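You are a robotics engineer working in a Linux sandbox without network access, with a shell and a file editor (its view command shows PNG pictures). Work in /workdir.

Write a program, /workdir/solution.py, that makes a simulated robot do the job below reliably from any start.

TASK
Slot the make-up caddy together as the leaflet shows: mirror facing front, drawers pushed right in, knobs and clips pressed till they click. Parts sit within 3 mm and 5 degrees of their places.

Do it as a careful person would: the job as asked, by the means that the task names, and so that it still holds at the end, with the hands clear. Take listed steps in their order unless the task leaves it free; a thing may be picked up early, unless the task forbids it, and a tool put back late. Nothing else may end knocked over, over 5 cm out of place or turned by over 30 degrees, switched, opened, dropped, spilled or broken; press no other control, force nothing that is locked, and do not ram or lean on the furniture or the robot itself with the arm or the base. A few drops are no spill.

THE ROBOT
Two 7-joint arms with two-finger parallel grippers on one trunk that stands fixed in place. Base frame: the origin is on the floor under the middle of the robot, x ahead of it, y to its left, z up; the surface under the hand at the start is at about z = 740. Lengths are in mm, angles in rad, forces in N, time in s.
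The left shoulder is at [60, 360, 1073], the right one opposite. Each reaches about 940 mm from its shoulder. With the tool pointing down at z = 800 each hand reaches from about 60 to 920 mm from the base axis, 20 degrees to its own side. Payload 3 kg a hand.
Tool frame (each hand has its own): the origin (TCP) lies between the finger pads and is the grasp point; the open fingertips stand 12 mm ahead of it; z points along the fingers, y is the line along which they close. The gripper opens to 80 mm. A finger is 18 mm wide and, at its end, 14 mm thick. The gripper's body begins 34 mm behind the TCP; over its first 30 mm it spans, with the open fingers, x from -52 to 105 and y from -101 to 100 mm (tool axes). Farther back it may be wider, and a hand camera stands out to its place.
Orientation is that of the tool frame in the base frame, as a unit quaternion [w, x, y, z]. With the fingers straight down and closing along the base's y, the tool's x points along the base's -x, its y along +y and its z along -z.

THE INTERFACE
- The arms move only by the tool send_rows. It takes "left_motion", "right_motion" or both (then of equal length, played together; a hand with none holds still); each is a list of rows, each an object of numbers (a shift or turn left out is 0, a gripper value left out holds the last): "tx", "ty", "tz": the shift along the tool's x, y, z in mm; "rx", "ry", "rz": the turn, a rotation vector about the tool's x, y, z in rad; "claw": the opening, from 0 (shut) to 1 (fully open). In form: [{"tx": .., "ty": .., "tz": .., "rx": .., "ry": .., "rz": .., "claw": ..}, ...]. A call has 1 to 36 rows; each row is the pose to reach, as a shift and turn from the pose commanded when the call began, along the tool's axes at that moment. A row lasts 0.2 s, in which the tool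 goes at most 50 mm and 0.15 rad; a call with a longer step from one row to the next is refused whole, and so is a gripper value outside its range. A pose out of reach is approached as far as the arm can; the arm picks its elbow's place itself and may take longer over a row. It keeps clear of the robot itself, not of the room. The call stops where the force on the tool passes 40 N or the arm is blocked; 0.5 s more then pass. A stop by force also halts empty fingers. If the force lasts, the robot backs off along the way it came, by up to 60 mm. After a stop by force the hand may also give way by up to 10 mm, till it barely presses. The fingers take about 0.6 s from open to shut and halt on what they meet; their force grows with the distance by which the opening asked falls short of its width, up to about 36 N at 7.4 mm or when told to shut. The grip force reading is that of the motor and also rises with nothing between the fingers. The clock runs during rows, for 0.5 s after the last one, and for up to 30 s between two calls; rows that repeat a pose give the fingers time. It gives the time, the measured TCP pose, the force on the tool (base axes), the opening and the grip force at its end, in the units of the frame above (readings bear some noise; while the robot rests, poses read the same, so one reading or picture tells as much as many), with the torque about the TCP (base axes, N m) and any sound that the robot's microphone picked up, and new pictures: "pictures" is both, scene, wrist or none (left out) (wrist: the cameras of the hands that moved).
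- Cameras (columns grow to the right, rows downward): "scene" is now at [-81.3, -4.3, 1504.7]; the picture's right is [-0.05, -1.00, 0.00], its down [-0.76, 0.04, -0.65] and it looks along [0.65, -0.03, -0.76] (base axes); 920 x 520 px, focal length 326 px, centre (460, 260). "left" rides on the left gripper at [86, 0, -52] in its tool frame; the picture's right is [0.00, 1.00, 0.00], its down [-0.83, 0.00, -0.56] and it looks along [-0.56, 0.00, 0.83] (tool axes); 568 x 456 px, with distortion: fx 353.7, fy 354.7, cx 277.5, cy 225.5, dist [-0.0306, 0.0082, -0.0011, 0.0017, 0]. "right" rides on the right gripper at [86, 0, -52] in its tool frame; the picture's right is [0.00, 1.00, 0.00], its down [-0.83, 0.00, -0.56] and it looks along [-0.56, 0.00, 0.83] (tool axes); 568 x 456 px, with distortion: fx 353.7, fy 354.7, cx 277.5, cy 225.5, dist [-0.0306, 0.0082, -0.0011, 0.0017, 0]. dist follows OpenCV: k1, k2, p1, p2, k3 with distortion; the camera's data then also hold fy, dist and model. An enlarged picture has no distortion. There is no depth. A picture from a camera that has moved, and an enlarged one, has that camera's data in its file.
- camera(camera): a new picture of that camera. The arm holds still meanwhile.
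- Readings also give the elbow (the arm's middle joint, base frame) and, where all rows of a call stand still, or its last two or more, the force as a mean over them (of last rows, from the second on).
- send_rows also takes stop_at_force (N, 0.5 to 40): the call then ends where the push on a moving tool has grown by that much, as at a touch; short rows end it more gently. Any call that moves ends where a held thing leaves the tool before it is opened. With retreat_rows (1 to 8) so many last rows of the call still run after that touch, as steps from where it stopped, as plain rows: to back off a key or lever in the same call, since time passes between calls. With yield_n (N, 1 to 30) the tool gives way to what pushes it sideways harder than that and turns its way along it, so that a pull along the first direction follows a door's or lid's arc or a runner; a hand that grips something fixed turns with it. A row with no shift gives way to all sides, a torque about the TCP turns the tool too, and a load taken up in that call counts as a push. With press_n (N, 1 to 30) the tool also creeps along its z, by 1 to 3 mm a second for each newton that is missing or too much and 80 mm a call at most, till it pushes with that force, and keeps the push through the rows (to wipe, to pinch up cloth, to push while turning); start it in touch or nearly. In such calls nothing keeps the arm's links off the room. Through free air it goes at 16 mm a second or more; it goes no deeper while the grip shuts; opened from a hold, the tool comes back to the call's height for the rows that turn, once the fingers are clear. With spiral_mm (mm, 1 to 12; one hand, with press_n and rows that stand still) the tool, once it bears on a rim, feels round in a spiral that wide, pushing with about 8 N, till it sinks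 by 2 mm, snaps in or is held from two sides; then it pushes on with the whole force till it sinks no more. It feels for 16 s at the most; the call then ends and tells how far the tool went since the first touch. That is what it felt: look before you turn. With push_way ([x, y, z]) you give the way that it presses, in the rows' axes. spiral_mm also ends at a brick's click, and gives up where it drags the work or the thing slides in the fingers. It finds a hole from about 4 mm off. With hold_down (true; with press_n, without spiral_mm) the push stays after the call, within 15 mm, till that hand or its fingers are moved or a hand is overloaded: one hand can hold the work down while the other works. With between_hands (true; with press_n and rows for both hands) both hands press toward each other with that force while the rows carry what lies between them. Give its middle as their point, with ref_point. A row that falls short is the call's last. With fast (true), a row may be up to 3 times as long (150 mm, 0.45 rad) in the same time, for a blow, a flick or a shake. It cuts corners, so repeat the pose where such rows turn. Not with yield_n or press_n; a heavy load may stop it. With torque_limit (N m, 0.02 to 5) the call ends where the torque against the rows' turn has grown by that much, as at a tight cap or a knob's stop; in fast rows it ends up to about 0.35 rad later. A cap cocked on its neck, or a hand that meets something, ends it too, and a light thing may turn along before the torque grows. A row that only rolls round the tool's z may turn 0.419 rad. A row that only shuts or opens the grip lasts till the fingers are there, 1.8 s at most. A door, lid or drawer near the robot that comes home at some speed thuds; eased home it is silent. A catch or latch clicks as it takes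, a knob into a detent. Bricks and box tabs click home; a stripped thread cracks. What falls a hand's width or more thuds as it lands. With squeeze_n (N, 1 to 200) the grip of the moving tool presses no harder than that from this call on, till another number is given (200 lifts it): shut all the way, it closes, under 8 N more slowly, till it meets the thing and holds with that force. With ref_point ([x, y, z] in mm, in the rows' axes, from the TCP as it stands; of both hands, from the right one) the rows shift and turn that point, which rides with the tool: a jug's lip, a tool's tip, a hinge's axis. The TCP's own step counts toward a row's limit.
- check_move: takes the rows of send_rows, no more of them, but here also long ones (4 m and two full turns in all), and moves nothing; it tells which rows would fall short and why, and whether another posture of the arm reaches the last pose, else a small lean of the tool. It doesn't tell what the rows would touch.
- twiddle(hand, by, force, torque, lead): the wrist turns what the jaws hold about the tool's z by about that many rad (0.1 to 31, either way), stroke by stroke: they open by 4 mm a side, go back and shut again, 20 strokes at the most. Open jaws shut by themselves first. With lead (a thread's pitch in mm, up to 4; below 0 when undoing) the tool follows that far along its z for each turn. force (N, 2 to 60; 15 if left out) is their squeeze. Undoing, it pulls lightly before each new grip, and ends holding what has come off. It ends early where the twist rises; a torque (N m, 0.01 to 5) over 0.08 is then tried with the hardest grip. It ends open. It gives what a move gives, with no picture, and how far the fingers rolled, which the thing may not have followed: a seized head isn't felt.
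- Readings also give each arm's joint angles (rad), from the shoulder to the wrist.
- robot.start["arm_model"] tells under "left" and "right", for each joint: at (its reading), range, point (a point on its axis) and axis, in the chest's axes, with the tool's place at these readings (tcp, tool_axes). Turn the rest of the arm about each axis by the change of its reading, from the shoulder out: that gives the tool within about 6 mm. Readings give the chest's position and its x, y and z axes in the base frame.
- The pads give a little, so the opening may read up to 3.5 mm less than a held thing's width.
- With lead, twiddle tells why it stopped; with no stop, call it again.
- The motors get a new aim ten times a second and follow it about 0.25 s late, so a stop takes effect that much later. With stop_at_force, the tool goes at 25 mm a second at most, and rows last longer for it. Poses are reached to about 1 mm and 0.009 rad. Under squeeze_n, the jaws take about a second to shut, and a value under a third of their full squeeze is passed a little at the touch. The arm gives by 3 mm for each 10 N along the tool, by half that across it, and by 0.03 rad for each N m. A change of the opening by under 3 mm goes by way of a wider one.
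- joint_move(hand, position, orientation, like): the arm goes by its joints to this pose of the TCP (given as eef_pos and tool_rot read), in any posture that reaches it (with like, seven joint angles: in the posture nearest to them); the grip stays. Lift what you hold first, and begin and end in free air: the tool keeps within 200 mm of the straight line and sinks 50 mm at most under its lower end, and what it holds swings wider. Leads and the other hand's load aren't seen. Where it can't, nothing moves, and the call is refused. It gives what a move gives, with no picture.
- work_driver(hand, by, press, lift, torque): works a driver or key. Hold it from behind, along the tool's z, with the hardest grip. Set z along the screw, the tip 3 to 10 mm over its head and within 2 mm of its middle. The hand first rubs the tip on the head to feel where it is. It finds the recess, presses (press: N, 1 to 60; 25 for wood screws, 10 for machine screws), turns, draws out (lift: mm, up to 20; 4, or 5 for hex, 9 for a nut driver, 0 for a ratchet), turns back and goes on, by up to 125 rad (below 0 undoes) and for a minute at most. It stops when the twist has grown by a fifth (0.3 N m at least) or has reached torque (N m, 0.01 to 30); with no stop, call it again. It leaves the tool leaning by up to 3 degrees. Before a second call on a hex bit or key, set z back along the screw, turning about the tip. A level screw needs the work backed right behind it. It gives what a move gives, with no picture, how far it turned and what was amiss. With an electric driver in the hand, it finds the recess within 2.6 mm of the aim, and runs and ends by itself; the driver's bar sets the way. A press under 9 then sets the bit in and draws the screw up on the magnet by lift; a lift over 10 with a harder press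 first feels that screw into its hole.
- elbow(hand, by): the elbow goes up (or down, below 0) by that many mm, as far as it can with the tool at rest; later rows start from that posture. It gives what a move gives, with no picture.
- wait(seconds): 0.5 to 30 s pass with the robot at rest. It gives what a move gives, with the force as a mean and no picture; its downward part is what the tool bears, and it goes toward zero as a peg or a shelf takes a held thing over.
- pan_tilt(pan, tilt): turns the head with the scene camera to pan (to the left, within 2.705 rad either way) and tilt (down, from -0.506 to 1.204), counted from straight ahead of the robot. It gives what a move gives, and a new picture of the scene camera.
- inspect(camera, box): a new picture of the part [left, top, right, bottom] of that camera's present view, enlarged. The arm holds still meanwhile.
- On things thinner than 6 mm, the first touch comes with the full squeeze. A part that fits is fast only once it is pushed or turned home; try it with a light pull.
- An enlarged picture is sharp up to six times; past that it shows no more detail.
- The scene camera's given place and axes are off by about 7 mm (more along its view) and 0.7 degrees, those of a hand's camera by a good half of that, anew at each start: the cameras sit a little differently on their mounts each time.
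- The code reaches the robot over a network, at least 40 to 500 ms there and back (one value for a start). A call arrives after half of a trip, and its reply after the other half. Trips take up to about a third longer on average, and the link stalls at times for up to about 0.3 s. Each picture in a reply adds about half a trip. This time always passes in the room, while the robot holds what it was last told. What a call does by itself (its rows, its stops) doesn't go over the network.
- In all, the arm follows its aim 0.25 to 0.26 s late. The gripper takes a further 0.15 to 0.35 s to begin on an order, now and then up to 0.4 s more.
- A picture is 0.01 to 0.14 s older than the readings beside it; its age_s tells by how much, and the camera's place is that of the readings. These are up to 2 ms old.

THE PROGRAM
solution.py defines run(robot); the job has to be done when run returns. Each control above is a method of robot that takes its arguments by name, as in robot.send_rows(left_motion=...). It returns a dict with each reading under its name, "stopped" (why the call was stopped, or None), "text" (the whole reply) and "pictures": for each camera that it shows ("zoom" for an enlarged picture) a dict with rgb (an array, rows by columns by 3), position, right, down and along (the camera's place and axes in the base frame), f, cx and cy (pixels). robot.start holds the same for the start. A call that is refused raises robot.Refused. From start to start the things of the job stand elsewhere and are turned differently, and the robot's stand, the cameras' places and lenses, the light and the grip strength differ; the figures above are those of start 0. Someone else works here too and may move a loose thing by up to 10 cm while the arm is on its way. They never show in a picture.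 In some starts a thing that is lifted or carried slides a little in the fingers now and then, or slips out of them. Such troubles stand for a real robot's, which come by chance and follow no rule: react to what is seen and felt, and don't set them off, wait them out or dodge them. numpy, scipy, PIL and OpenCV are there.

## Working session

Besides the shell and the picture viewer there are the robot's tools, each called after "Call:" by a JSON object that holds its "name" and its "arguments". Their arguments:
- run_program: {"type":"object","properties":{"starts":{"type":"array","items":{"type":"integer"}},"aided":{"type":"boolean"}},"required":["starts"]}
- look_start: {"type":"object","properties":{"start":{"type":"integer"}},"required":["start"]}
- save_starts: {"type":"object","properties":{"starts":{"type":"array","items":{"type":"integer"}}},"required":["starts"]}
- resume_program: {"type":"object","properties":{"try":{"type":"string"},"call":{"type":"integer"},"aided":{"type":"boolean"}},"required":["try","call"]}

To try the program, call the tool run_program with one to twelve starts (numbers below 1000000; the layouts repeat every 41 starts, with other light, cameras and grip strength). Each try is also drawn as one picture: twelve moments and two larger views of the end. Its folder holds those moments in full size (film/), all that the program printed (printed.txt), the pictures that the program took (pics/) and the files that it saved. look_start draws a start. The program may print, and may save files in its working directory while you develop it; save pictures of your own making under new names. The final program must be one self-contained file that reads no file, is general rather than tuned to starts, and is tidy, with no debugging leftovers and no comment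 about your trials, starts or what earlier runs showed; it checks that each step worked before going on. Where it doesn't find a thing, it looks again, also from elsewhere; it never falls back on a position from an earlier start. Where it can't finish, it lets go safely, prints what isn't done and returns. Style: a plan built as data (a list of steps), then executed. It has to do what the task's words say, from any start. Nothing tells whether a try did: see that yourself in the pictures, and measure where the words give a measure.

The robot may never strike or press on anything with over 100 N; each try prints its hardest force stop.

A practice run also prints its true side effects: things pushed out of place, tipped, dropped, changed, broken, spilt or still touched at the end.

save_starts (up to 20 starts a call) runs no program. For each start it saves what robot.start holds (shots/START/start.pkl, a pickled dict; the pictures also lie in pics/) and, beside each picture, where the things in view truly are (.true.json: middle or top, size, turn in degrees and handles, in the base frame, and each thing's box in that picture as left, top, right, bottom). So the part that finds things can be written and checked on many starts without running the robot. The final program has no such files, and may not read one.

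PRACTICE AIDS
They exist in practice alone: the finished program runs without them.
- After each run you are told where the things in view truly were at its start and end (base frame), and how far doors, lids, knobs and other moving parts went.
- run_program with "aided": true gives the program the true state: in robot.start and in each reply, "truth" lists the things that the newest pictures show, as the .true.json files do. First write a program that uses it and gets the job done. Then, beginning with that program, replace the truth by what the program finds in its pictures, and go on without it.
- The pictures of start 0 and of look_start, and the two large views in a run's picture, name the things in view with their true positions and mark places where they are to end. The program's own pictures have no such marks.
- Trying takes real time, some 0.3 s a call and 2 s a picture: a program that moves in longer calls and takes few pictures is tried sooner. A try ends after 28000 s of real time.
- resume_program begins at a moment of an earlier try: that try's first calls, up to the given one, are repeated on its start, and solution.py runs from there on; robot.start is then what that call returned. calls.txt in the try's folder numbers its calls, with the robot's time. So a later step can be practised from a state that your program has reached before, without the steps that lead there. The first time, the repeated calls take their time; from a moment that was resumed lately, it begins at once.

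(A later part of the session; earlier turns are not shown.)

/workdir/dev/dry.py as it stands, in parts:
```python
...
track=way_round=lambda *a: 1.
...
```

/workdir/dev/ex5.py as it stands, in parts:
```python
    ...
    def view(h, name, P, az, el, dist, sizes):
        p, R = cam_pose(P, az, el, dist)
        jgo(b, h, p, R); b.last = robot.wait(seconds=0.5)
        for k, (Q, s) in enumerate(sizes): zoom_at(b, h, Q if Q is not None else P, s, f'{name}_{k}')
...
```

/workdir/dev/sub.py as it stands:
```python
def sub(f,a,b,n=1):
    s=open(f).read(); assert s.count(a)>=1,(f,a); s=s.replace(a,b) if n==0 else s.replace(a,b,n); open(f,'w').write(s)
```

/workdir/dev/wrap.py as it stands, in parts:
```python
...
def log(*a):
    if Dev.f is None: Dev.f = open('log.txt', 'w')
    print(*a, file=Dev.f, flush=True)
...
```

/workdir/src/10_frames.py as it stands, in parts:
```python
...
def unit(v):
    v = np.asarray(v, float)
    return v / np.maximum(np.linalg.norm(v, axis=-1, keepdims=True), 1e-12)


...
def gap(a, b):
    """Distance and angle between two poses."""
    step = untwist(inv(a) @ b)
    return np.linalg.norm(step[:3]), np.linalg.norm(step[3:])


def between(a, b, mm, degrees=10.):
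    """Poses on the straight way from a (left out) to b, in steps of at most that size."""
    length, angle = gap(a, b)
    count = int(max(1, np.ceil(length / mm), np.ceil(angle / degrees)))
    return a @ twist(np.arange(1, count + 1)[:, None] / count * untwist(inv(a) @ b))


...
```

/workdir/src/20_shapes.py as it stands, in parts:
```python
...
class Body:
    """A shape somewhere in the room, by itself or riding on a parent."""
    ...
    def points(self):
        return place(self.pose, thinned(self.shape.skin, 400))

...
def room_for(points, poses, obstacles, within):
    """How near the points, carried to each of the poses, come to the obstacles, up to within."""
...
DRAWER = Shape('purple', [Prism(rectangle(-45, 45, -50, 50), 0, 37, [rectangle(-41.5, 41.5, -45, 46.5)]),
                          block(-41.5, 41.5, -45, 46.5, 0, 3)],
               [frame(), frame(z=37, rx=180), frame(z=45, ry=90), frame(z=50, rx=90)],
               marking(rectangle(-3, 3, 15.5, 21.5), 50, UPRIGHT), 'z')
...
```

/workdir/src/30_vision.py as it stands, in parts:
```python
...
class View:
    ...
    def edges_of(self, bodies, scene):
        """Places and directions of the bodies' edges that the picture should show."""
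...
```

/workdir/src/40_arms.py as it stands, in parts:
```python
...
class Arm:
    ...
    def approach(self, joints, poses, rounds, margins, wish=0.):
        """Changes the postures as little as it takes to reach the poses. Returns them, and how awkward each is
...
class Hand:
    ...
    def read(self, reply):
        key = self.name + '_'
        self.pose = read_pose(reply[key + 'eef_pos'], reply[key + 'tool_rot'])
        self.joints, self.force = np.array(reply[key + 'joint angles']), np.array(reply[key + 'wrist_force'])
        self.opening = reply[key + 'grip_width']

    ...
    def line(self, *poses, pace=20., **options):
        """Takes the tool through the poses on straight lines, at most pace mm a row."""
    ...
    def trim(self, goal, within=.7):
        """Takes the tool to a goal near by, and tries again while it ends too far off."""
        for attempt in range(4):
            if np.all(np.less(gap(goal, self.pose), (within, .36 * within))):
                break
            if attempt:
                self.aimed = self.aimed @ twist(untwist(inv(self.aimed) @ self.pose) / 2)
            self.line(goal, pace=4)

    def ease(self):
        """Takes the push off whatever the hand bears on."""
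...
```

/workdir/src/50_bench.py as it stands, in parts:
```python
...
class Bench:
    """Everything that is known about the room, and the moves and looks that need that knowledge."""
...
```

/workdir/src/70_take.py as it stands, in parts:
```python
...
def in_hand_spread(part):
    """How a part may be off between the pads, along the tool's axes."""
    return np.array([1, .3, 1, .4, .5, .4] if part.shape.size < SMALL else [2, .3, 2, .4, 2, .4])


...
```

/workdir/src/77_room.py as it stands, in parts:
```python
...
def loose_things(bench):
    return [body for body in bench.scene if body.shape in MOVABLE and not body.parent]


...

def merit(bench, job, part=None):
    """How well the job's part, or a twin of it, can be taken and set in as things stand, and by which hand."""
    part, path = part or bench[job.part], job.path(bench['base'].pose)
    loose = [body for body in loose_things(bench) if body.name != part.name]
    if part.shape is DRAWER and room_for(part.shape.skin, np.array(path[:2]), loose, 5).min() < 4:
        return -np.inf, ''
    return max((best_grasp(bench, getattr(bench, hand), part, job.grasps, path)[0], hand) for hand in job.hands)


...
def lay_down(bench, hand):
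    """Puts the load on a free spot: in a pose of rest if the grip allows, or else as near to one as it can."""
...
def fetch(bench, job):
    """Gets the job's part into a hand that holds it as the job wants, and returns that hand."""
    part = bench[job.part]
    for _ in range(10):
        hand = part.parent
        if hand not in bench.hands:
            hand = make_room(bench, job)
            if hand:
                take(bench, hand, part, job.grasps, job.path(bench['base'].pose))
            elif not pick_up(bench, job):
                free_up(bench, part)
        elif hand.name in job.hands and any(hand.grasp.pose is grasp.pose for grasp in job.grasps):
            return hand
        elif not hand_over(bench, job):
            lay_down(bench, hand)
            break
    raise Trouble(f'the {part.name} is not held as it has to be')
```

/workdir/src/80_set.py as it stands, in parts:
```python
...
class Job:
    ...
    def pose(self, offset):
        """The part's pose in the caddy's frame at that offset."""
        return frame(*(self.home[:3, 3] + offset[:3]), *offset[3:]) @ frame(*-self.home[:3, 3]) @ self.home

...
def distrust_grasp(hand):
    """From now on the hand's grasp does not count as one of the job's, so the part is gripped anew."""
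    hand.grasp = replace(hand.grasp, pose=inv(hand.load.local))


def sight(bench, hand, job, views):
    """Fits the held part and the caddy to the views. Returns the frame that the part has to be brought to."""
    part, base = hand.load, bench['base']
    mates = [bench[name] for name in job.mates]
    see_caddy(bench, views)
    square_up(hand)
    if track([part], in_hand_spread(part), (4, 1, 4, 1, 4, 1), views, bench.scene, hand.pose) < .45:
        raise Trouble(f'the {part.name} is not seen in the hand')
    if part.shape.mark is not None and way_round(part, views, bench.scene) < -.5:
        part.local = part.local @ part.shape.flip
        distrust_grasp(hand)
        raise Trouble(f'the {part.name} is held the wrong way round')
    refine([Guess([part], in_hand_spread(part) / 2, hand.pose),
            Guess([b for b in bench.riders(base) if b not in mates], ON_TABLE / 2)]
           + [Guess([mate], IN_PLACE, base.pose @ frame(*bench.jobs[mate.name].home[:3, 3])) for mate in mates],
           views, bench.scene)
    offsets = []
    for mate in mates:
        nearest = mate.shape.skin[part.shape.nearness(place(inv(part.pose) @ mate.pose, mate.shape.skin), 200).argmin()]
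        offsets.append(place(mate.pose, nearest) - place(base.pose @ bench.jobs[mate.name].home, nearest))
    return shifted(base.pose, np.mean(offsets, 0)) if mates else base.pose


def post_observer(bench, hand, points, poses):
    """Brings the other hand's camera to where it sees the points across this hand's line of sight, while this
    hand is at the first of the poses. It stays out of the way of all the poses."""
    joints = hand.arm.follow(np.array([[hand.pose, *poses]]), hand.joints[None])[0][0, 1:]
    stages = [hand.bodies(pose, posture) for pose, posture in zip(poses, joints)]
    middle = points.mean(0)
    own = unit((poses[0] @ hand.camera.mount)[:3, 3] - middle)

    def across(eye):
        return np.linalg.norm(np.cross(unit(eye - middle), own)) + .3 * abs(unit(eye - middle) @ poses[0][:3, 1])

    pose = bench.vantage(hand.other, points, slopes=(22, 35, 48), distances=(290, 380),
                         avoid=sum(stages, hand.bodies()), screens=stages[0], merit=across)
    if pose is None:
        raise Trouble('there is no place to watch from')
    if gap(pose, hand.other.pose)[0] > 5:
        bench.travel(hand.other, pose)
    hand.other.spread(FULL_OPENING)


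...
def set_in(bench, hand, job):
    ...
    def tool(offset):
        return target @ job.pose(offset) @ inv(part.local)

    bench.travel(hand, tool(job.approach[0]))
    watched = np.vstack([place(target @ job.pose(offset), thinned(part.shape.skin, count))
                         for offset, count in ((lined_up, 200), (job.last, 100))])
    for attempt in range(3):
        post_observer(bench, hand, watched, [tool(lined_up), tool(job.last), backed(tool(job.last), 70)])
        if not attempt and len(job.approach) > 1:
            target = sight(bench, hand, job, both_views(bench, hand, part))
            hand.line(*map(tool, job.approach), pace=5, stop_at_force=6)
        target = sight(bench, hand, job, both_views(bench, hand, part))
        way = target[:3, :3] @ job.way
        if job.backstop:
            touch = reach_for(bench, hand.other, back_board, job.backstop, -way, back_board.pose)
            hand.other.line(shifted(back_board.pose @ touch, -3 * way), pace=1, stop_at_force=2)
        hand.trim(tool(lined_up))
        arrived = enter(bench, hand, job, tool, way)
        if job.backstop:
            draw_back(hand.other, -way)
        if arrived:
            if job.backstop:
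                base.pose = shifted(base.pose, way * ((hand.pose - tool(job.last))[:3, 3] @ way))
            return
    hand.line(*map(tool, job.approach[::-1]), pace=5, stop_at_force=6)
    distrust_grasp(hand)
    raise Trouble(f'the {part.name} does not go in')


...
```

```bash
cd /workdir; cat dev/endstate.py dev/t40.py dev/t41.py dev/t43.py; cat dev/dry.py | head -120; cat dev/show.sh; cat dev/build.py
```

```text
"""exec after dry.py (no args): bench_at(run, step, from_end) gives a fake bench"""
import re
def bench_at(run,step,end=False):
    global R,B,NOTES
    d=glob.glob(f'/workdir/runs/{run}*')[0]; st=load(f'{d}/state{step:02d}.pkl')
    R=Fake(load('/workdir/shots/0/start.pkl')); R.label='x'; NOTES=set(); R.start=dict(R.start); B=Bench(R,JOBS)
    for h in B.hands: h.arm.__dict__.update(st['arms'][h.name]); h.camera.mount=st['cams'][h.name][0]
    B.things={n:Body(n,eval(s),l) for n,s,l,p in st['things']}
    for n,s,l,p in st['things']: B[n].parent=B.things.get(p); B[n].seated=p=='base'
    set_racks(B,st['racks'])
    if end:
        for line in open(d+'/log.txt').read().split('end clock')[1].split('\n')[1:]:
            m=re.match(r'(.*) \[(.*)\]',line)
            if m:
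                n=[n for n in B.things if m[1].startswith(n+' ')][0]; B[n].parent=B.things.get(m[1][len(n)+1:]); B[n].local=twist(np.array(m[2].split(),float))
    for h in B.hands: R.put(h.name,B.parking(h),h.arm.solve(B.parking(h))[0][0]); h.read(R.state); h.aimed=h.pose; h.reply={'clock':0}
    return B
exec(open('/workdir/dev/dry.py').read()); exec(open('/workdir/dev/endstate.py').read())
P=builtins.print
b=bench_at('034_start51',6,True); part=b['right side wall']
table=roomy(all_grasps(SIDE_WALL),part.pose,b.surroundings[:1]); P(len(all_grasps(SIDE_WALL)),len(table),len(handles(b,part)))
for g in table[::2]: P(g.pose[:3,3],'z',g.pose[:3,2],'y',g.pose[:3,1],g.width,round(g.cost,1),[(o.name,round(float(np.min(hand_room([g],part.pose,[o],2))),1)) for o in b.obstacles(b.left,[part]) if np.min(hand_room([g],part.pose,[o],2))<1])
for name,shape in (('post',RIGHT_POST_WALL),('side',SIDE_WALL),('mirror',MIRROR),('div',DIVIDER),('front',POCKET_FRONT),('shelf',SHELF),('window',WINDOW_BOARD),('back',BACK_BOARD)):
    for rest in shape.rests:
        pose=frame(450,0,b.racks[2,3])@shape.standing(rest); gs=roomy(all_grasps(shape),pose,b.surroundings[:1]); P(name,len(gs),sorted({round(g.width) for g in gs}))
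exec(open('/workdir/dev/dry.py').read()); exec(open('/workdir/dev/endstate.py').read())
P=builtins.print
b=bench_at('034_start55',19); k=b['upper knob']; k.local=twist([495.62,-72.31,756.14,127.29,127.26,0]); P(untwist(b['base'].pose))
for grasps,*poses in ways_to_move(b,k):
    for h in b.hands:
        m,g=best_grasp(b,h,k,grasps,[k.pose]); P(len(grasps),h.name,m,g and (g.pose[:3,3],g.pose[:3,2],g.turn,g.cost))
        if g: P([round(best_grasp(b,h,k,grasps,[raised(s@frame(rz=t)@poses[0],40),s@frame(rz=t)@poses[0]])[0],1) for s in free_spots(b,h,k,b['base'].pose) for t in TURNS])
P(len(handles(b,k)))
exec(open('/workdir/dev/dry.py').read()); exec(open('/workdir/dev/endstate.py').read())
P=builtins.print
b=bench_at('034_start44',18); P(untwist(b['base'].pose))
import sys
for site in ((485,-10),(485,-50),(483,-81),(485,-120),(455,-65),(510,-65)):
  for name in ('lower knob','upper knob'):
    row=[]
    for gi in (0,1,2,3):
        b['base'].pose=frame(*site,752); job=b.jobs[name]; part=b[name]; hand=b.right
        g=[g for g in job.grasps if g.turn==90 and abs(g.pose[2,2]+np.cos(np.radians((54,35,66,80)[gi])))<.01]
        tool=lambda o,g: b['base'].pose@job.pose(o)@g.pose
        g=min(g,key=lambda g: hand.arm.solve(tool(job.approach[-1],g))[1][0])
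        keep=part.parent,part.local; part.parent,part.local,hand.load=hand,inv(g.pose),part
        T=tool(job.approach[0],g); R.put('right',T,hand.arm.solve(T)[0][0]); hand.read(R.state); hand.aimed=hand.pose; hand.opening=13
        h=b.left; R.put('left',b.parking(h),h.arm.solve(b.parking(h))[0][0]); h.read(R.state); h.aimed=h.pose
        watched=np.vstack([place(b['base'].pose@job.pose(o),thinned(part.shape.skin,c)) for o,c in ((job.approach[-1],200),(job.last,100))])
        poses=[tool(job.approach[-1],g),tool(job.last,g),backed(tool(job.last,g),70)]
        t=time.time()
        with hand.reserved():
            try: post_observer(b,hand,watched,poses); hand.opening=13
            except Trouble as e: P(e)
        eye=(h.pose@h.camera.mount)[:3,3]; sc=[x for x in b.scene if x is not part]+hand.bodies(poses[0],hand.joints)[:2]+[Body('p',PALM,poses[0])]
        row.append(f'{1-hidden_from(eye,watched[:200],sc).mean():.2f}/{1-hidden_from((poses[0]@hand.camera.mount)[:3,3],watched[:200],sc).mean():.2f} {(eye-watched.mean(0)).round()} {time.time()-t:.0f}s')
        part.parent,part.local=keep; hand.load=None
    P(site,name,*row,sep=' | ')
"""kinematic dry run with perfect perception: python dev/dry.py starts..."""
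import sys,os
os.environ['OMP_NUM_THREADS']=os.environ['OPENBLAS_NUM_THREADS']='1'
exec(open('/workdir/dev/lib.py').read())
import traceback,builtins
V='-v' in sys.argv
class Fake:
    class Refused(Exception): pass
    def __init__(s,start):
        s.start=start; s.state={k:v for k,v in start.items() if k not in('pictures',)}; s.n=0; s.worst={}
    def put(s,h,pose,q):
        s.state[h+'_eef_pos']=pose[:3,3]; s.state[h+'_tool_rot']=np.roll(Rotation.from_matrix(pose[:3,:3]).as_quat(),1); s.state[h+'_joint angles']=q
    def reply(s): s.n+=1; return dict(s.state,stopped=None,text='click',heard='snap',clock=s.n)
    def joint_move(s,hand,position,orientation,like):
        s.put(hand,read_pose(position,orientation),like); return s.reply()
    def wait(s,seconds): return s.reply()
    def send_rows(s,**k):
        for h in('left','right'):
            rows=k.get(h+'_motion')
            if not rows: continue
            H=getattr(B,h); P=H.pose@twist([[r.get(a,0)*f for a,f in zip(('tx','ty','tz','rx','ry','rz'),[1]*3+[180/np.pi]*3)] for r in rows])
            (q,),(aw,)=H.arm.follow(np.array([[H.pose,*P]]),H.joints[None]); q,aw=q[1:],aw[1:]
            if np.isinf(aw).any() or abs(np.diff(np.r_[H.joints[None],q],axis=0)).max()>1.2: note(f'{h} rows infeasible at {P[-1][:3,3]} jump {abs(np.diff(np.r_[H.joints[None],q],axis=0)).max(0)}')
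            if 'tx' in rows[0]:
                c=H.clearance(P,q,H.other.bodies(),20).min()
                if c<10: note(f'{h} near other arm {c:.0f}')
                load,H.load=H.load,None
                for b in B.scene+B.surroundings:
                    if b is load or (s.label=='turn the base to the hands' and load): continue
                    c=H.clearance(P,q,[b],3).min()
                    if c<.5 and not(H.opening<1): note(f'{h} hand touches {b.name} {c:.1f}')
                H.load=load
            s.put(h,P[-1],q[-1])
            if 'claw' in rows[-1]:
                w=rows[-1]['claw']*80
                if w==0 and GR[0] and GR[0].width and sys._getframe(4).f_code.co_name=='close_on': w=GR[0].width-.5
                s.state[h+'_grip_width']=w
        return s.reply()
def note(m):
    if (R.label,m[:28]) not in NOTES: NOTES.add((R.label,m[:28])); builtins.print('   !',R.label,':',m)
GR=[None]; _bg=best_grasp
def best_grasp(bench,hand,part,*a):
    t=time.time(); m,g=_bg(bench,hand,part,*a); GR[0]=g
    if V or (g and m<-6 and sys._getframe(1).f_code.co_name=='grip'): builtins.print(f'     {hand.name} {part.name} {m:.1f} {time.time()-t:.1f}s',g and f'{g.pose[:3,3]} z {g.pose[:3,2]} x {g.pose[:3,0]} turn {g.turn} lean {g.lean}')
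    if (not g or m<-6.5) and W and (sys._getframe(1).f_code.co_name=='grip' or sys._getframe(3).f_code.co_name=='make_room' or sys._getframe(1).f_code.co_name=='reach_for'): why(bench,hand,part,*a)
    return m,g
W='-w' in sys.argv
def why(bench,hand,part,grasps,later,along=()):
    out=[]
    for g in grasps:
        poses=np.array([backed(g.seat(part)@g.pose,d) for d in(70,25,0)]+[p@g.pose for p in later]+[backed(later[-1]@g.pose,30)])
        q,aw=[np.concatenate(r,1)[0] for r in zip(*map(hand.arm.follow,[poses[None,:3],poses[None,3:]]))]; bad=[]
        for b in bench.obstacles(hand,[part]):
            c=hand.clearance(poses,q,[b],5,g.opening)
            if c.min()<2.5: bad.append((round(c.min(),1),b.name,int(c.argmin())))
        out.append((np.isinf(aw).any()*100-min([b[0] for b in bad]+[3]),f'        {g.pose[:3,3]} z {g.pose[:3,2]} x {g.pose[:3,0]} t{g.turn} l{g.lean} aw {aw.max():.1f}@{aw.argmax()} '+' '.join(f'{n}@{k}:{c:.1f}' for c,n,k in sorted(bad)[:4])))
    builtins.print('      why',part.name); [builtins.print(o[1]) for o in sorted(out)[:6]]
_fw=Bench.free_way
def fw(self,hand,goal,posture):
    r=_fw(self,hand,goal,posture); obstacles=self.obstacles(hand)+hand.other.bodies()
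    if r is None and '-n' in sys.argv:
        q=np.linspace(hand.joints,posture,20); P=hand.arm.forward(q)[0]
        builtins.print('      no way',hand.name,hand.pose[:3,3],'->',goal[:3,3],goal[:3,2],hand.joints,posture,[(b.name,hand.clearance(P,q,[b],30).round().tolist()) for b in obstacles if hand.clearance(P,q,[b],30).min()<24])
    return r
Bench.free_way=fw
def fake_locate(self,bodies,spot,radius=0,closely=True):
    for b in bodies:
        if b.shape is KNOB and b.pose[2,2]>-.9: z=b.pose[:3,2]; b.pose=frame(*b.pose[:2,3],740,rz=np.degrees(np.arctan2(z[1],z[0])))@frame(z=6.5,ry=88)
Bench.locate=fake_locate
Bench.examine=lambda self,b,pose: fake_locate(self,[b],0)
_sa=set_aside
def set_aside(bench,thing,site,*job):
    a=thing.middle; t=time.time(); r=_sa(bench,thing,site,*job); builtins.print('     aside',R.label,':',thing.name,a,'->',thing.middle,r,f'{time.time()-t:.0f}s'); return r
def fit(gs,views,scene):
    for g in gs: g.support=1.
    return 1.
refine=fit
track=way_round=lambda *a: 1.
Hand.picture=lambda s,p: Body('view',None,s.pose@s.camera.mount)
if not V: print=lambda *a: None
def fake_survey(bench,n):
    dice=np.random.default_rng(n)
    t=json.load(open(f'/workdir/shots/{n%30}/pics/000_scene.true.json')); t=t['things'] if isinstance(t,dict) else t
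    get=lambda name:[x for x in t if x['name']==name]
    for h in(bench.left,bench.right): h.line(raised(h.pose,max(1070-h.pose[2,3],1))); bench.park(h)
    for name,shape,_,parts in RACKS:
        bench.things[name]=Body(name,shape); bench.things.update({p:Body(p,f,pose,bench[name]) for p,f,pose in parts})
    set_racks(bench,frame(*get('long back board')[0]['centre'][:2],740))
    bench.things.update({name:Body(name,shape) for name,shape in {**LARGE_THINGS,**SMALL_THINGS}.items()})
    at=lambda x,z,d=0: frame(*x['centre'][:2],z,rz=x['yaw']+d)
    bench['base'].pose=at(get('caddy base')[0],752,0)
    if n>=30: bench['base'].pose=bench['base'].pose@frame(rz=180)
    for nm,x in zip(('lower drawer','upper drawer'),get('small drawer')): bench[nm].pose=at(x,740)
    bench['cup'].pose=at(get('brush cup')[0],740); bench['shelf'].pose=at(get('drawer shelf')[0],756); bench['window board'].pose=at(get('window board')[0],756)
    bench['upper knob'].pose=bench.racks@frame(-45.5,-25,22); bench['lower knob'].pose=bench.racks@frame(-45.5,25,22)
    todo=[('left clip',frame()),('right clip',frame())]+[[],[('lower knob',frame(z=6.5,ry=88))],[('lower knob',frame(z=16,rx=180))]][n%3]
    for nm,rest in todo:
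        bench[nm].local=None
        while 1:
            p=bench.racks@frame(dice.uniform(-200,-75),dice.uniform(-160,150),rz=dice.uniform(0,360))@rest
            if room_for(bench[nm].shape.skin,p[None],bench.scene,20)[0]>GAP: break
        bench[nm].pose=p
GAP=12
for st in PLAN:
    if st[1] is mount: st[2].force=.01
_mis=misplacement; FIRST=set()
def misplacement(bench,part,views):
    if (part.name,R) not in FIRST and '-p' in sys.argv and [st for st in PLAN if st[0]==part.name][0][2].pushes and 'drawer' not in part.name: FIRST.add((part.name,R)); part.local=raised(bench.jobs[part.name].home,3)
    return _mis(bench,part,views)
def begin(n):
    global R,B,NOTES
    R=Fake(load(f'/workdir/shots/{n%30}/start.pkl')); R.label='survey'; NOTES=set(); B=Bench(R,JOBS); fake_survey(B,n)
for n in [int(a) for a in sys.argv[1:] if a[0]!='-']:
    t0=time.time(); begin(n)
    builtins.print('== start',n)
    for label,action,*args in PLAN[1:]:
        R.label=label
        if V: builtins.print('  ',label,f'{time.time()-t0:.0f}s')
        try: action(B,*args)
        except Trouble as e:
#!/bin/bash
# show.sh RUN FROM [TO]
sed -n "/== step $2 /,/== step ${3:-99} \|^end clock/p" /workdir/runs/$1*/log.txt | grep -v "send_ n1 .*w [2-8][0-9]\.\|joint n1.*w [0-9.]* *$" | sed "s/ T \[[^]]*\]//; s/{'stop_at_force': \([0-9.]*\)}/<\1>/; s/  */ /g; s/send_ //" | cut -c1-${W:-170}
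import glob,sys,argparse,zlib,base64,pickle
a=argparse.ArgumentParser(); a.add_argument('--final',action='store_true'); a.add_argument('--resume'); a.add_argument('--stop',type=int); a.add_argument('--hook'); a.add_argument('--first',type=int); a.add_argument('--set',default=''); a=a.parse_args()
s=''.join(open(f).read() for f in sorted(glob.glob('/workdir/src/[0-9]*.py')))
if not a.final:
    s+=open('/workdir/dev/wrap.py').read()
    if a.resume:
        r,k=a.resume.split(':'); raw=open(glob.glob(f'/workdir/runs/{r}*/state{int(k):02d}.pkl')[0],'rb').read()
        s+=f'RESUME = {base64.b64encode(zlib.compress(raw))!r}\n'; s+=f'FIRST = {a.first or int(k)}\n'; print('resume at call',pickle.loads(raw)['calls'])
    s+=a.set+'\n'
    if a.stop: s+=f'STOP = {a.stop}\n'
    if a.hook: s+=open(f'/workdir/dev/{a.hook}').read()+'\nHOOK = hook\n'
compile(s,'solution.py','exec'); open('/workdir/solution.py','w').write(s); print(s.count('\n'),'lines')
```

```bash
cd /workdir; python - <<'E'
import glob,re
for d in sorted(glob.glob('runs/03[0-4]*')+glob.glob('runs/02[89]*')):
    try: L=open(d+'/log.txt').read().split('\n')
    except: continue
    step=''
    for i,l in enumerate(L):
        if l.startswith('== step'): step=l[8:32]
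        if "'stop_at_force': 6}" in l and 'STOP' in l and any('sight:' in x for x in L[i-3:i]):
            print(d[5:],step,l[:190])
        if 'STOP' in l and 'stop_at_force' not in l and l.startswith('#'):
            print('   HARD',d[5:],step,l[:230])
E
```

```text
   HARD 032_start43 16 lower drawer calls 55 #574 1209.5 r joint n1 [0 0 0]   -> [ 469.2 -260.2  936.1] F [-0.8  0.  -0.8] T [-0.01 -0.03  0.  ] w 0.0 STOP stopped (right hand): the held thing left the tool 
   HARD 032_start43 17 upper drawer calls 71 #758 1611.2 r joint n1 [0 0 0]   -> [ 459.8 -334.2  948.4] F [0.2 0.4 0.9] T [-0.01 -0.01  0.01] w 0.1 STOP stopped (right hand): the held thing left the tool heard=thud
   HARD 032_start43 21 right clip calls 965  #976 2056.9 r send_ n7 [  -0.5   -1.1 -115.1]   -> [ 667.5 -108.8  898.5] F [ 0.2 -0.2 -0.1] T [ 0.    0.04 -0.01] w 0.0 STOP stopped in row 7 (right hand): the held thing left the tool 
   HARD 032_start50 14 shelf calls 702 clock #712 1384.1 r send_ n11 [   9.7   -0.3 -197.4]   -> [ 690.3 -269.2  959. ] F [-0.4 -0.3  0.6] T [-0.03 -0.04  0.01] w 0.3 STOP stopped in row 10 (right hand): the held thing left the tool 
   HARD 032_start50 17 upper drawer calls 87 #923 1770.0 r send_ n22 [ 256.5   -1.  -325. ]   -> [ 471.4 -428.4  946.8] F [-1.4  0.4  0.8] T [ 0.   -0.03 -0.02] w 0.4 STOP stopped in row 9 (right hand): the held thing left the tool heard=thud
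   HARD 032_start66 7 left side wall calls 2 #308 627.6 l send_ n10 [  90.8    0.2 -154.5]   -> [616.1 137.4 970.9] F [-0.2  0.1  0.4] T [-0.03 -0.01  0.03] w 0.0 STOP stopped in row 8 (left hand): the held thing left the tool 
   HARD 032_start66 23 cup calls 941 clock 1 #950 1843.9 l send_ n12 [ 120.9   -0.2 -173.5]   -> [ 397.9  196.6 1080.1] F [ 0.7  0.1 -0.4] T [-0.03  0.01  0.01] w 0.0 STOP stopped in row 12 (left hand): the held thing left the tool heard=thud
   HARD 034_start44 7 left side wall calls 3 #351 749.2 l send_ n10 [  90.8   -0.5 -154.8]   -> [614.9 137.7 982.4] F [0.2 0.3 0.9] T [-0.01 -0.03 -0.02] w 0.1 STOP stopped in row 8 (left hand): the held thing left the tool 
   HARD 034_start44 24 look it over calls 20 #2125 4930.3 r send_ n8 [-67.7   0.  100.3]   -> [ 484.7 -225.   779.6] F [-0.3  0.  -0.4] T [-0.01  0.01 -0.03] w 0.1 STOP stopped in row 8 (right hand): the held thing left the tool heard=thud
034_start49 6 right side wall calls  #276 563.0 l send_ n22 [-48.5  -0.2  85.6]  {'stop_at_force': 6} -> [600.1 -27.3 903.8] F [ 0.7 -1.6 -0.9] T [-0.04 -0.01 -0.04] w 0.1 STOP stopped in row 9 (left hand): the held thing left 
   HARD 034_start49 15 window board calls 62 #636 1261.9 r joint n1 [0 0 0]   -> [ 490.2 -112.2  989.8] F [ 0.3 -0.1  0.4] T [ 0.01  0.04 -0.03] w 0.0 STOP stopped (right hand): the held thing left the tool 
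   HARD 034_start53 6 right side wall calls  #293 552.2 l send_ n10 [  89.6   -0.6 -154.8]   -> [615.8 194.9 956.2] F [-0.2  0.2  1.1] T [-0.02 -0.05  0.02] w 0.2 STOP stopped in row 7 (left hand): the held thing left the tool 
034_start55 16 lower drawer calls 66 #678 1208.3 r send_ n9 [-5.4 -0.2 30.6]  {'stop_at_force': 6} -> [ 529.8 -220.8  810.5] F [-0.8  0.6  0.9] T [-0.05  0.   -0.03] w 3.3 STOP stopped in row 4 (right hand): force 
   HARD 034_start55 16 lower drawer calls 66 #681 1211.4 r send_ n8 [-4.  -0.6 25.2]   -> [ 532.8 -211.8  803.7] F [ 0.2 -0.4  4.3] T [-0.13  0.01 -0.01] w 3.8 STOP stopped in row 8 (right hand): the force on the tool passed its limit at 42 N (the readings are from after the
   HARD 034_start55 16 lower drawer calls 66 #682 1213.1 r send_ n6 [-7.9 -3.6 15. ]   -> [ 533.8 -211.7  803.5] F [-0.7  0.6  6.3] T [-0.18  0.16 -0.05] w 3.8 STOP stopped in row 6 (right hand): the force on the tool passed its limit at 48 N (the readings are from after the
   HARD 034_start55 16 lower drawer calls 66 #683 1214.8 r send_ n6 [-7.9 -4.6 14.8]   -> [ 534.8 -211.9  800.6] F [ 0.3  0.  -0.9] T [ 0.07 -0.06  0.03] w 3.8 STOP stopped in row 6 (right hand): the force on the tool passed its limit at 44 N (the readings are from after the
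   HARD 034_start55 22 left clip calls 2843  #2860 7386.1 l send_ n7 [-50.8  -0.   89.3]   -> [450.4 339.5 797.5] F [-0.3 -0.7  1.2] T [0.01 0.01 0.  ] w 0.0 STOP stopped in row 7 (left hand): the held thing left the tool 
```

```bash
cd /workdir; sed -n 288,383p src/30_vision.py; sed -n 120,140p dev/dry.py; cat dev/sub.py; cat dev/stats.py
```

```text
            alike[found > before] = body.shape.colour in (colour, None)
            before = np.maximum(before, found)
        depth = view.project(far + unit(eye - far) * before[:, None])[1]
        self.depth, alike = (np.kron(image.reshape(grid.shape[:2]), np.ones((3, 3), np.uint8))[:view.size[1], :view.size[0]]
                             for image in (depth, alike))
        self.mask = cv2.morphologyEx(np.uint8(view.mask(colour)), cv2.MORPH_OPEN, np.ones((3, 3))) > 0
        self.fresh = self.mask & (pixels_to(alike > 0) > 2 + 1.5 * view.focal / self.depth)
        self.to_colour, self.to_fresh = pixels_to(self.mask), pixels_to(self.fresh)
        drawn = np.zeros(self.mask.shape, np.uint8)
        points, directions = view.edges_of(known, known)
        ends = view.project(points[:, None] + directions[:, None] * [[-1.3], [1.3]])[0]
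        cv2.polylines(drawn, np.int32(ends), False, 1)
        self.known_edge = pixels_to(drawn > 0) < 1.5 + .7 * view.focal / self.depth
        self.to_edge = view.edge_map(colour)

    def meet(self, points, tolerance):
        """The points' pixels, whether each is in sight, and the tolerance in pixels."""
        pixels, depth = self.view.project(points)
        shown = self.view.holds(pixels) & (depth < self.view.look_up(self.depth, pixels) + 4)
        return pixels, shown, np.maximum(tolerance * self.view.focal / depth, 1.2)

    def colour_score(self, points, tolerance):
        pixels, shown, slack = self.meet(points, tolerance)
        near, fresh = (1 / (1 + (self.view.look_up(image, pixels) / slack) ** 2) for image in (self.to_colour, self.to_fresh))
        return shown * (near + .7 * fresh - .7)

    def edge_score(self, points, ahead, tolerance):
        pixels, shown, slack = self.meet(points, tolerance)
        along = self.view.project(ahead)[0] - pixels
        kinds = np.round(np.arctan2(along[..., 0], -along[..., 1]) / np.pi * DIRECTIONS).astype(int) % DIRECTIONS
        near = 1 / (1 + (self.view.look_up(self.to_edge, pixels, kinds) / slack) ** 2)
        return shown * ~self.view.look_up(self.known_edge, pixels) * (near - .3)

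    def tally(self, body):
        """In mm2 or so: what should show of the body, how much of that has its colour,
        the fresh pixels round it, and how much of those it explains."""
        pixels, shown, slack = self.meet(body.points, .7)
        coloured = shown & (self.view.look_up(self.to_colour, pixels) < slack)
        around = self.view.project(padded(body.points, 3 + body.shape.size / 10))[0]
        hull = cv2.fillConvexPoly(np.zeros(self.mask.shape, np.uint8), cv2.convexHull(np.int32(around)), 1)
        fresh = np.argwhere(self.fresh & (hull > 0))[:, ::-1]
        if len(fresh) < 20:
            return shown.mean(), coloured.mean(), 0, 0
        explained = hidden_from(self.view.pose[:3, 3], self.view.on_level(thinned(fresh, 400), self.level - 9), [body])
        share = len(fresh) / hull.sum()
        return shown.mean(), coloured.mean(), share, share * explained.mean()


def seek(group, views, others, spot, radius, inside, hint=None):
    """Looks for the group's first body round a spot on the table, where inside allows. With one view it is taken
    to be at rest, with more it may be in any pose. Returns how sure the find is, and the body's pose."""
    body, before, level = group[0], group[0].local, spot[2]
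    shape, dice = body.shape, np.random.default_rng(len(others) + len(views))
    clues = [Clue(view, shape.colour, others, level) for view in views]
    centred = frame(*-shape.middle)
    skin = place(centred, thinned(shape.skin, 50))
    edges = thinned(shape.edges[(shape.edges[:, 12] > 0) & (shape.edges[:, 13] == 0)], 50)
    edges = place(centred, [edges[:, :3], edges[:, :3] + edges[:, 3:6] * .1])

    def score(poses, tolerance):
        return np.concatenate([score_some(poses[k:k + 1000], tolerance) for k in range(0, len(poses), 1000)])

    def score_some(poses, tolerance):
        points, (on_edges, ahead) = place(poses, skin), (place(poses, ends) for ends in edges)
        sunk = np.maximum(level - 1 - points[..., 2].min(1), 0)
        return sum(clue.colour_score(points, tolerance).mean(1) + clue.edge_score(on_edges, ahead, tolerance).mean(1)
                   - sunk / tolerance / 5 for clue in clues)

    # Each way of lying is a height and a tilt for the shape's middle, and says which of the six axes are free.
    lying, tumbled = np.array([1, 1, 0, 0, 0, 1]), np.ones(6)
    ways = [(frame(*place(rest, shape.middle) * [0, 0, 1]) @ twist(untwist(rest) * [0, 0, 0, 1, 1, 1]), lying)
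            for rest in shape.rests]
    if len(views) > 1:
        ways += [(pose, tumbled) for pose, _ in ways] + [(np.eye(4), tumbled), (None, tumbled), (None, tumbled)]
    tolerance, seeds = max(shape.size / 14, 2), []
    for pose, freedom in ways:
        spots = spot + dice.uniform((-radius, -radius, 0), (radius, radius, 1e-9), (100000, 3))
        spots[:, 2] += dice.choice([25, 100, 180], len(spots)) * dice.random(len(spots)) * freedom[2]
        spots = spots[inside(spots)] + (0 if pose is None else pose[:3, 3])
        rating = sum(clue.colour_score(spots, tolerance) for clue in clues) / len(clues)
        spots = spots[np.argsort(-12 * rating - dice.gumbel(size=len(spots)))[:1000]].repeat(4, 0)
        poses = twist(np.c_[spots, np.zeros((len(spots), 2)), dice.uniform(-180, 180, len(spots))])
        poses[:, :3, :3] = poses[:, :3, :3] @ (
            Rotation.random(len(spots), random_state=dice).as_matrix() if pose is None else pose[:3, :3])
        poses = poses[np.argsort(-score(poses, tolerance))[:40]]
        seeds += [(pose, freedom) for pose in poses]
    poses, freedom = map(np.array, zip(*seeds))
    for shrink in .72 ** np.arange(9):
        steps = dice.normal(size=(len(poses), 24, 6)) * freedom[:, None] * np.repeat([tolerance, 14], 3) * shrink
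        steps *= np.linspace(0, 1.5, 24)[:, None]
        children = twist(steps.reshape(-1, 6)).reshape(-1, 24, 4, 4)
        children[..., :3, :3] = children[..., :3, :3] @ poses[:, None, :3, :3]
        children[..., :3, 3] += poses[:, None, :3, 3]
        scores = score(children.reshape(-1, 4, 4), max(tolerance * shrink, tolerance / 5)).reshape(-1, 24)
        order = np.argsort(-scores.max(1))[:max(int(.8 * len(poses)), 40)]
        poses, freedom = children[order, scores.argmax(1)[order]], freedom[order]
        except Trouble as e:
            builtins.print('   TROUBLE',label,':',e)
            for h in(B.left,B.right): h.load=None; h.busy=False; R.put(h.name,B.parking(h),h.arm.solve(B.parking(h))[0][0]); h.read(R.state); h.aimed=h.pose
            if action is mount: B[args[0].part].parent=B['base']; B[args[0].part].local=args[0].home
    builtins.print('   site',untwist(B['base'].pose)[[0,1,5]],'calls',R.n,f'{time.time()-t0:.0f}s',flush=True)
def sub(f,a,b,n=1):
    s=open(f).read(); assert s.count(a)>=1,(f,a); s=s.replace(a,b) if n==0 else s.replace(a,b,n); open(f,'w').write(s)
import glob,re,sys,collections,numpy as np
np.set_printoptions(precision=2,suppress=True,linewidth=200)
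sights=collections.defaultdict(list); offs=collections.defaultdict(list); pushes=collections.defaultdict(list)
for lg in sorted(sum([glob.glob(f'/workdir/runs/{r}*/log.txt') for r in sys.argv[1:]],[])):
    cur=None; c=collections.Counter(); p=collections.Counter()
    for l in open(lg):
        m=re.match(r'== step \d+ (.*) calls',l)
        if m: cur=m.group(1); c[cur]+=0
        m=re.match(r'  sight: mates off \[(.*?)\]',l)
        if m: c[cur]+=1; offs[cur].append(np.array(m.group(1).split(),float))
        if '> push_home' in l or '> shift_home' in l: p[cur]+=1
    for k in c: sights[k].append(c[k]); pushes[k].append(p[k])
for k in sights:
    o=np.array(offs[k]) if offs[k] else np.zeros((1,3))
    print(f'{k:26s}',''.join(str(min(x,9)) for x in sights[k]),''.join(str(min(x,9)) for x in pushes[k]),o.mean(0),o.std(0),abs(o).max(0))
```

```bash
cd /workdir; cp -r src src_bak_0715; python - <<'E'
exec(open('dev/sub.py').read())
sub('src/40_arms.py',"""            self.line(goal, pace=4)

    def ease""","""            if not self.line(goal, pace=4, stop_at_force=8):
                break

    def ease""")
sub('src/77_room.py','''def merit(bench, job, part=None):
    """How well the job's part, or a twin of it, can be taken and set in as things stand, and by which hand."""
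    part, path = part or bench[job.part], job.path(bench['base'].pose)
    loose = [body for body in loose_things(bench) if body.name != part.name]
    if part.shape is DRAWER and room_for(part.shape.skin, np.array(path[:2]), loose, 5).min() < 4:
        return -np.inf, ''
''','''def hemmed_in(bench, job, part, margin):
    """Whether the part is a drawer that would come that near to a loose thing as it is lined up."""
    first, second, *_ = job.path(bench['base'].pose)
    loose = [body for body in loose_things(bench) if body.name != part.name]
    return part.shape is DRAWER and room_for(DRAWER.skin, between(second, first, 6), loose, 10).min() < margin


def merit(bench, job, part=None):
    """How well the job's part, or a twin of it, can be taken and set in as things stand, and by which hand."""
    part, path = part or bench[job.part], job.path(bench['base'].pose)
    if hemmed_in(bench, job, part, 6):
        return -np.inf, ''
''')
sub('src/77_room.py','''    first, second, *_ = job.path(bench['base'].pose)
    loose = [body for body in loose_things(bench) if body.name != part.name]
    return part.shape is DRAWER and room_for(DRAWER.skin, between(second, first, 6), loose, 10).min() < margin
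''','''    first, second, *_ = job.path(bench['base'].pose)
    poses = np.array([first, *between(first, second, 6)])
    loose = [body for body in loose_things(bench) if body.name != part.name]
    return part.shape is DRAWER and room_for(DRAWER.skin, poses, loose, 10).min() < margin
''')
sub('src/77_room.py','''        elif hand.name in job.hands and any(hand.grasp.pose is grasp.pose for grasp in job.grasps):
            return hand
''','''        elif hemmed_in(bench, job, part, 1):
            lay_down(bench, hand)
        elif hand.name in job.hands and any(hand.grasp.pose is grasp.pose for grasp in job.grasps):
            return hand
''')
sub('src/80_set.py','''            hand.line(*map(tool, job.approach), pace=5, stop_at_force=6)
        target''','''            if not hand.line(*map(tool, job.approach), pace=5, stop_at_force=6):
                break
        target''')
sub('src/80_set.py','''    hand.line(*map(tool, job.approach[::-1]), pace=5, stop_at_force=6)
    distrust_grasp(hand)''','''    first = tool(job.approach[0])
    passed = [pose for pose in map(tool, job.approach) if gap(first, pose)[0] < gap(first, hand.pose)[0] + 3]
    hand.line(*passed[::-1], pace=5, stop_at_force=6)
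    distrust_grasp(hand)''')
sub('src/80_set.py','''    if track([part], in_hand_spread(part), (4, 1, 4, 1, 4, 1), views, bench.scene, hand.pose) < .45:
''','''    shown = sum(len(view.edges_of([part], bench.scene)[0]) for view in views) > 15
    if shown and track([part], in_hand_spread(part), (4, 1, 4, 1, 4, 1), views, bench.scene, hand.pose) < .45:
''')
E
cat dev/lib.py | head -30; sed -e 's/for site in .*/for site in ((485,-50),(483,-81),(485,-120),(510,-65)):/' -e "s/for name in ('lower knob','upper knob')/for name in ('lower knob',)/" -e 's/for gi in (0,1,2,3)/for gi in (0,2)/' dev/t43.py > dev/t44.py
python - <<'E'
s=open('/workdir/dev/t44.py').read()
s=s.replace("import sys","""import sys
_v=Bench.vantage
def vv(self,hand,points,**k):
    k.update(eval(sys.argv[1][1:])); return _v(self,hand,points,**k)
Bench.vantage=vv""")
open('/workdir/dev/t44.py','w').write(s)
E
(python dev/t44.py '-dict(headings=range(-180,180,10),slopes=(15,22,35,48,60,75),distances=(220,290,380,460))' & python dev/t44.py '-dict()' > /tmp/o2; wait; cat /tmp/o2)
```

```text
import glob,sys,pickle,time,json
import numpy as np,cv2
sys.path.insert(0,'/workdir/dev')
from mont import mont
for _f in sorted(glob.glob('/workdir/src/[0-9]*.py')):
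    exec(compile(open(_f).read(),_f,'exec'))
def load(f): return pickle.load(open(f,'rb'))
def overlay(view,bodies,scene,scale=2,flip=True,gain=1.2):
    im=cv2.resize(np.clip(view.rgb[...,::-1]*gain,0,255).astype(np.uint8),None,fx=scale,fy=scale,interpolation=cv2.INTER_CUBIC)
    P,D=view.edges_of(bodies,scene)
    if len(P):
        px,d,n=view.across(P,D); off,cl=view.nearest_edge(px,n,1.5)
        ok=(cl>.3)&(abs(off)<2*np.hypot(.4,.15*view.focal/d))
        for p,o in zip(px,ok):
            cv2.circle(im,tuple(np.int32(((p+.5)*scale-.5)*16)),int(8*scale),(0,255,0) if o else (0,0,255),-1,cv2.LINE_AA,4)
    return np.ascontiguousarray(im[::-1,::-1]) if flip and view.pose[2,1]>0 else im
def oldview(f,h,cal=True):
    import meas
    d=load('/workdir/runs/'+f+'.pkl'); p=meas.L0(f,h) if cal else d['pic']
    T=aim(p['position'],p['along'],p['down']); v=View(p,T); v.state=d['state']; v.extra=d['extra']; return v
def toolpose(st,h):
    T=np.eye(4); q=st[h+'_tool_rot']; T[:3,:3]=Rotation.from_quat([*q[1:],q[0]]).as_matrix(); T[:3,3]=st[h+'_eef_pos']; return T
np.set_printoptions(precision=2,suppress=True,linewidth=170)
def rectify(view,T,ur,vr,s=5,w=0,outline=None,gain=1.3,grid=10):
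    """T: frame whose x,y span the plane"""
    u=np.arange(ur[0],ur[1],1/s); v=np.arange(vr[1],vr[0],-1/s)
    U,V=np.meshgrid(u,v); px=view.project(place(T,np.stack([U,V,U*0+w],-1)))[0].astype('f')
    im=np.clip(cv2.remap(np.ascontiguousarray(view.rgb[...,::-1]),px,None,cv2.INTER_CUBIC)*gain,0,255).astype(np.uint8)
    ov=im.copy()
    if grid:
[484.58 -86.12 751.88  -0.09   0.09  -1.16]
(485, -50) | lower knob | 0.82/0.97 [230.   0. 398.] 2s | 0.73/0.97 [230.   0. 398.] 2s
(483, -81) | lower knob | 0.82/0.97 [230.   0. 398.] 2s | 0.73/0.97 [230.   0. 398.] 2s
(485, -120) | lower knob | 0.80/0.97 [187.  33. 329.] 2s | 0.24/0.97 [179.  65. 329.] 2s
(510, -65) | lower knob | 0.80/0.97 [187.  33. 329.] 2s | 0.75/0.97 [187.  33. 329.] 2s
[484.58 -86.12 751.88  -0.09   0.09  -1.16]
(485, -50) | lower knob | 0.76/0.97 [254.   0. 282.] 0s | 0.69/0.97 [254.   0. 282.] 0s
(483, -81) | lower knob | 0.05/0.97 [223.  81. 166.] 0s | 0.03/0.97 [223.  81. 166.] 0s
(485, -120) | lower knob | 0.05/0.97 [223.  81. 166.] 0s | 0.00/0.97 [-44. 250. 282.] 0s
(510, -65) | lower knob | 0.05/0.97 [223.  81. 166.] 0s | 0.00/0.97 [-44. 250. 282.] 0s
```

```bash
cd /workdir; python - <<'E'
exec(open('dev/sub.py').read())
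sub('src/80_set.py',"slopes=(22, 35, 48), distances=(290, 380)","slopes=(22, 35, 48, 60), distances=(290, 380)")
s=open('dev/dry.py').read()
s=s.replace("def begin(n):","""_po=post_observer
def post_observer(bench,hand,points,poses):
    _po(bench,hand,points,poses)
    if '-o' in sys.argv:
        e=(hand.other.pose@hand.other.camera.mount)[:3,3]-points.mean(0); sl=np.degrees(np.arcsin(unit(e)[2]))
        if sl>55: builtins.print('     steep observer',R.label,len(poses),e.round())
def begin(n):""")
open('dev/dry.py','w').write(s)
E
(python dev/dry.py -o 0 1 2 > /tmp/o1 & python dev/dry.py -o 3 4 5 > /tmp/o2; wait; cat /tmp/o1 /tmp/o2)
```

```text
== start 0
== start 3Traceback (most recent call last):
  File "/workdir/dev/dry.py", line 125, in <module>
    try: action(B,*args)
         ~~~~~~^^^^^^^^^
  File "/workdir/src/80_set.py", line 290, in mount
    set_in(bench, hand, job)
    ~~~~~~^^^^^^^^^^^^^^^^^^
  File "/workdir/src/80_set.py", line 182, in set_in
    target = sight(bench, hand, job, both_views(bench, hand, part))
  File "/workdir/src/80_set.py", line 59, in sight
    shown = sum(len(view.edges_of([part], bench.scene)[0]) for view in views) > 15
            ~~~^^^^^^^^^^^^^^^^^^^^^^^^^^^^^^^^^^^^^^^^^^^^^^^^^^^^^^^^^^^^^^
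  File "/workdir/src/80_set.py", line 59, in <genexpr>
    shown = sum(len(view.edges_of([part], bench.scene)[0]) for view in views) > 15
                    ^^^^^^^^^^^^^
AttributeError: 'Body' object has no attribute 'edges_of'
Traceback (most recent call last):
  File "/workdir/dev/dry.py", line 125, in <module>
    try: action(B,*args)
         ~~~~~~^^^^^^^^^
  File "/workdir/src/80_set.py", line 290, in mount
    set_in(bench, hand, job)
    ~~~~~~^^^^^^^^^^^^^^^^^^
  File "/workdir/src/80_set.py", line 182, in set_in
    target = sight(bench, hand, job, both_views(bench, hand, part))
  File "/workdir/src/80_set.py", line 59, in sight
    shown = sum(len(view.edges_of([part], bench.scene)[0]) for view in views) > 15
            ~~~^^^^^^^^^^^^^^^^^^^^^^^^^^^^^^^^^^^^^^^^^^^^^^^^^^^^^^^^^^^^^^
  File "/workdir/src/80_set.py", line 59, in <genexpr>
    shown = sum(len(view.edges_of([part], bench.scene)[0]) for view in views) > 15
                    ^^^^^^^^^^^^^
AttributeError: 'Body' object has no attribute 'edges_of'
```

```bash
cd /workdir; python - <<'E'
exec(open('dev/sub.py').read())
sub('dev/dry.py',"Hand.picture=lambda s,p: Body('view',None,s.pose@s.camera.mount)","def _pic(s,p):\n    v=Body('view',None,s.pose@s.camera.mount); v.edges_of=lambda *a: (np.zeros((99,3)),None); return v\nHand.picture=_pic")
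E
(python dev/dry.py -o 0 1 2 > /tmp/o1 & python dev/dry.py -o 3 4 5 > /tmp/o2; wait; cat /tmp/o1 /tmp/o2)
```

```text
== start 0
     aside clear the site : right clip [668.83  -8.86 746.25] -> [430.   320.   746.25] True 3s
     aside left divider : cup [702.   384.   789.75] -> [530.   380.   789.75] True 1s
     steep observer shelf 1 [-33. 187. 329.]
     steep observer lower drawer 3 [179.  65. 329.]
     steep observer lower drawer 1 [190.   0. 329.]
     steep observer lower drawer 1 [136.  50. 251.]
     steep observer upper drawer 1 [136.  50. 251.]
     steep observer upper knob 3 [190.   0. 329.]
   ! left clip : right near other arm 10
   site [485.   -64.99   0.  ] calls 597 62s
== start 1
     aside clear the site : right clip [ 746.46 -108.15  746.25] -> [ 410.   -380.    746.25] True 5s
     aside clear the site : lower knob [641.59  -2.6  746.67] -> [ 670.   -200.    746.67] True 12s
     right back board -7.7 1.0s [70.  0. 82.] z [-0.26  0.   -0.97] x [-0.97  0.    0.26] turn 0 lean 3
     steep observer shelf 1 [-33. 187. 329.]
     steep observer lower drawer 1 [136.  50. 251.]
     steep observer upper drawer 1 [136.  50. 251.]
     steep observer upper knob 3 [146. 122. 329.]
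   site [485.   -64.99  -0.  ] calls 585 85s
== start 2
     aside clear the site : left clip [ 625.7  -192.47  746.25] -> [390.   200.   746.25] True 9s
     aside clear the site : lower knob [ 675.18 -110.7   751.  ] -> [ 410.   -388.79  746.67] True 11s
     steep observer shelf 1 [-33. 187. 329.]
     steep observer lower drawer 1 [136.  50. 251.]
     aside upper drawer : upper drawer [ 541.  -477.   758.5] -> [ 510.  -380.   758.5] True 1s
     steep observer upper drawer 1 [136.  50. 251.]
     steep observer lower knob 3 [190.   0. 329.]
     right upper knob -6.0 0.4s [ 0.    8.22 16.66] z [-0.   -0.91 -0.41] x [ 0.    0.41 -0.91] turn 90 lean 0
     steep observer upper knob 3 [190.   0. 329.]
     steep observer upper knob 1 [190.   0. 329.]
   site [485.   -64.99   0.  ] calls 601 95s
== start 3
     steep observer shelf 1 [-33. 187. 329.]
     steep observer lower drawer 1 [136.  50. 251.]
     steep observer upper drawer 1 [136.  50. 251.]
     steep observer lower knob 3 [190.   0. 329.]
     steep observer upper knob 3 [190.   0. 329.]
     steep observer upper knob 1 [190.   0. 329.]
   site [485.   -94.99  -0.  ] calls 543 52s
== start 4
     aside clear the site : right clip [660.99 -55.31 746.25] -> [660.99 -55.31 746.25] False 10s
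     aside clear the site : lower knob [651.78 -90.92 746.67] -> [ 650.   -300.    746.67] True 11s
     aside clear round the caddy : right clip [660.99 -55.31 746.25] -> [590.   280.   746.25] True 9s
     steep observer shelf 1 [-33. 187. 329.]
     aside lower drawer : lower drawer [ 573.  -505.   758.5] -> [ 390.  -380.   758.5] True 1s
     steep observer lower drawer 1 [146. 122. 329.]
     steep observer lower drawer 1 [136.  50. 251.]
     aside upper drawer : upper drawer [ 503.  -394.   758.5] -> [ 450.  -380.   758.5] True 1s
     steep observer upper drawer 1 [179.  65. 329.]
     steep observer upper drawer 1 [136.  50. 251.]
     steep observer lower knob 3 [190.   0. 329.]
     steep observer upper knob 3 [146. 122. 329.]
   site [485.   -94.99  -0.  ] calls 609 90s
== start 5
     aside clear the site : left clip [693.63 -34.54 746.25] -> [450.   300.   746.25] True 6s
     aside clear the site : lower knob [647.37  17.   751.  ] -> [ 670. -220.  751.] True 60s
     aside clear round the caddy : lower knob [ 670. -220.  751.] -> [ 661.21 -220.    746.67] True 5s
     aside left divider : cup [774.   262.   789.75] -> [570.   320.   789.75] True 1s
     steep observer shelf 1 [-33. 187. 329.]
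     steep observer lower drawer 3 [179.  65. 329.]
     steep observer lower drawer 1 [190.   0. 329.]
     steep observer lower drawer 1 [136.  50. 251.]
     right upper drawer -6.4 0.1s [ 43.25 -27.    33.  ] z [ 0.    0.62 -0.79] x [0.   0.79 0.62] turn 0 lean 0
     steep observer upper drawer 1 [-73. 126. 251.]
     steep observer upper drawer 1 [136.  50. 251.]
     steep observer upper knob 3 [146. 122. 329.]
   site [485.   -64.99  -0.  ] calls 621 130s
```

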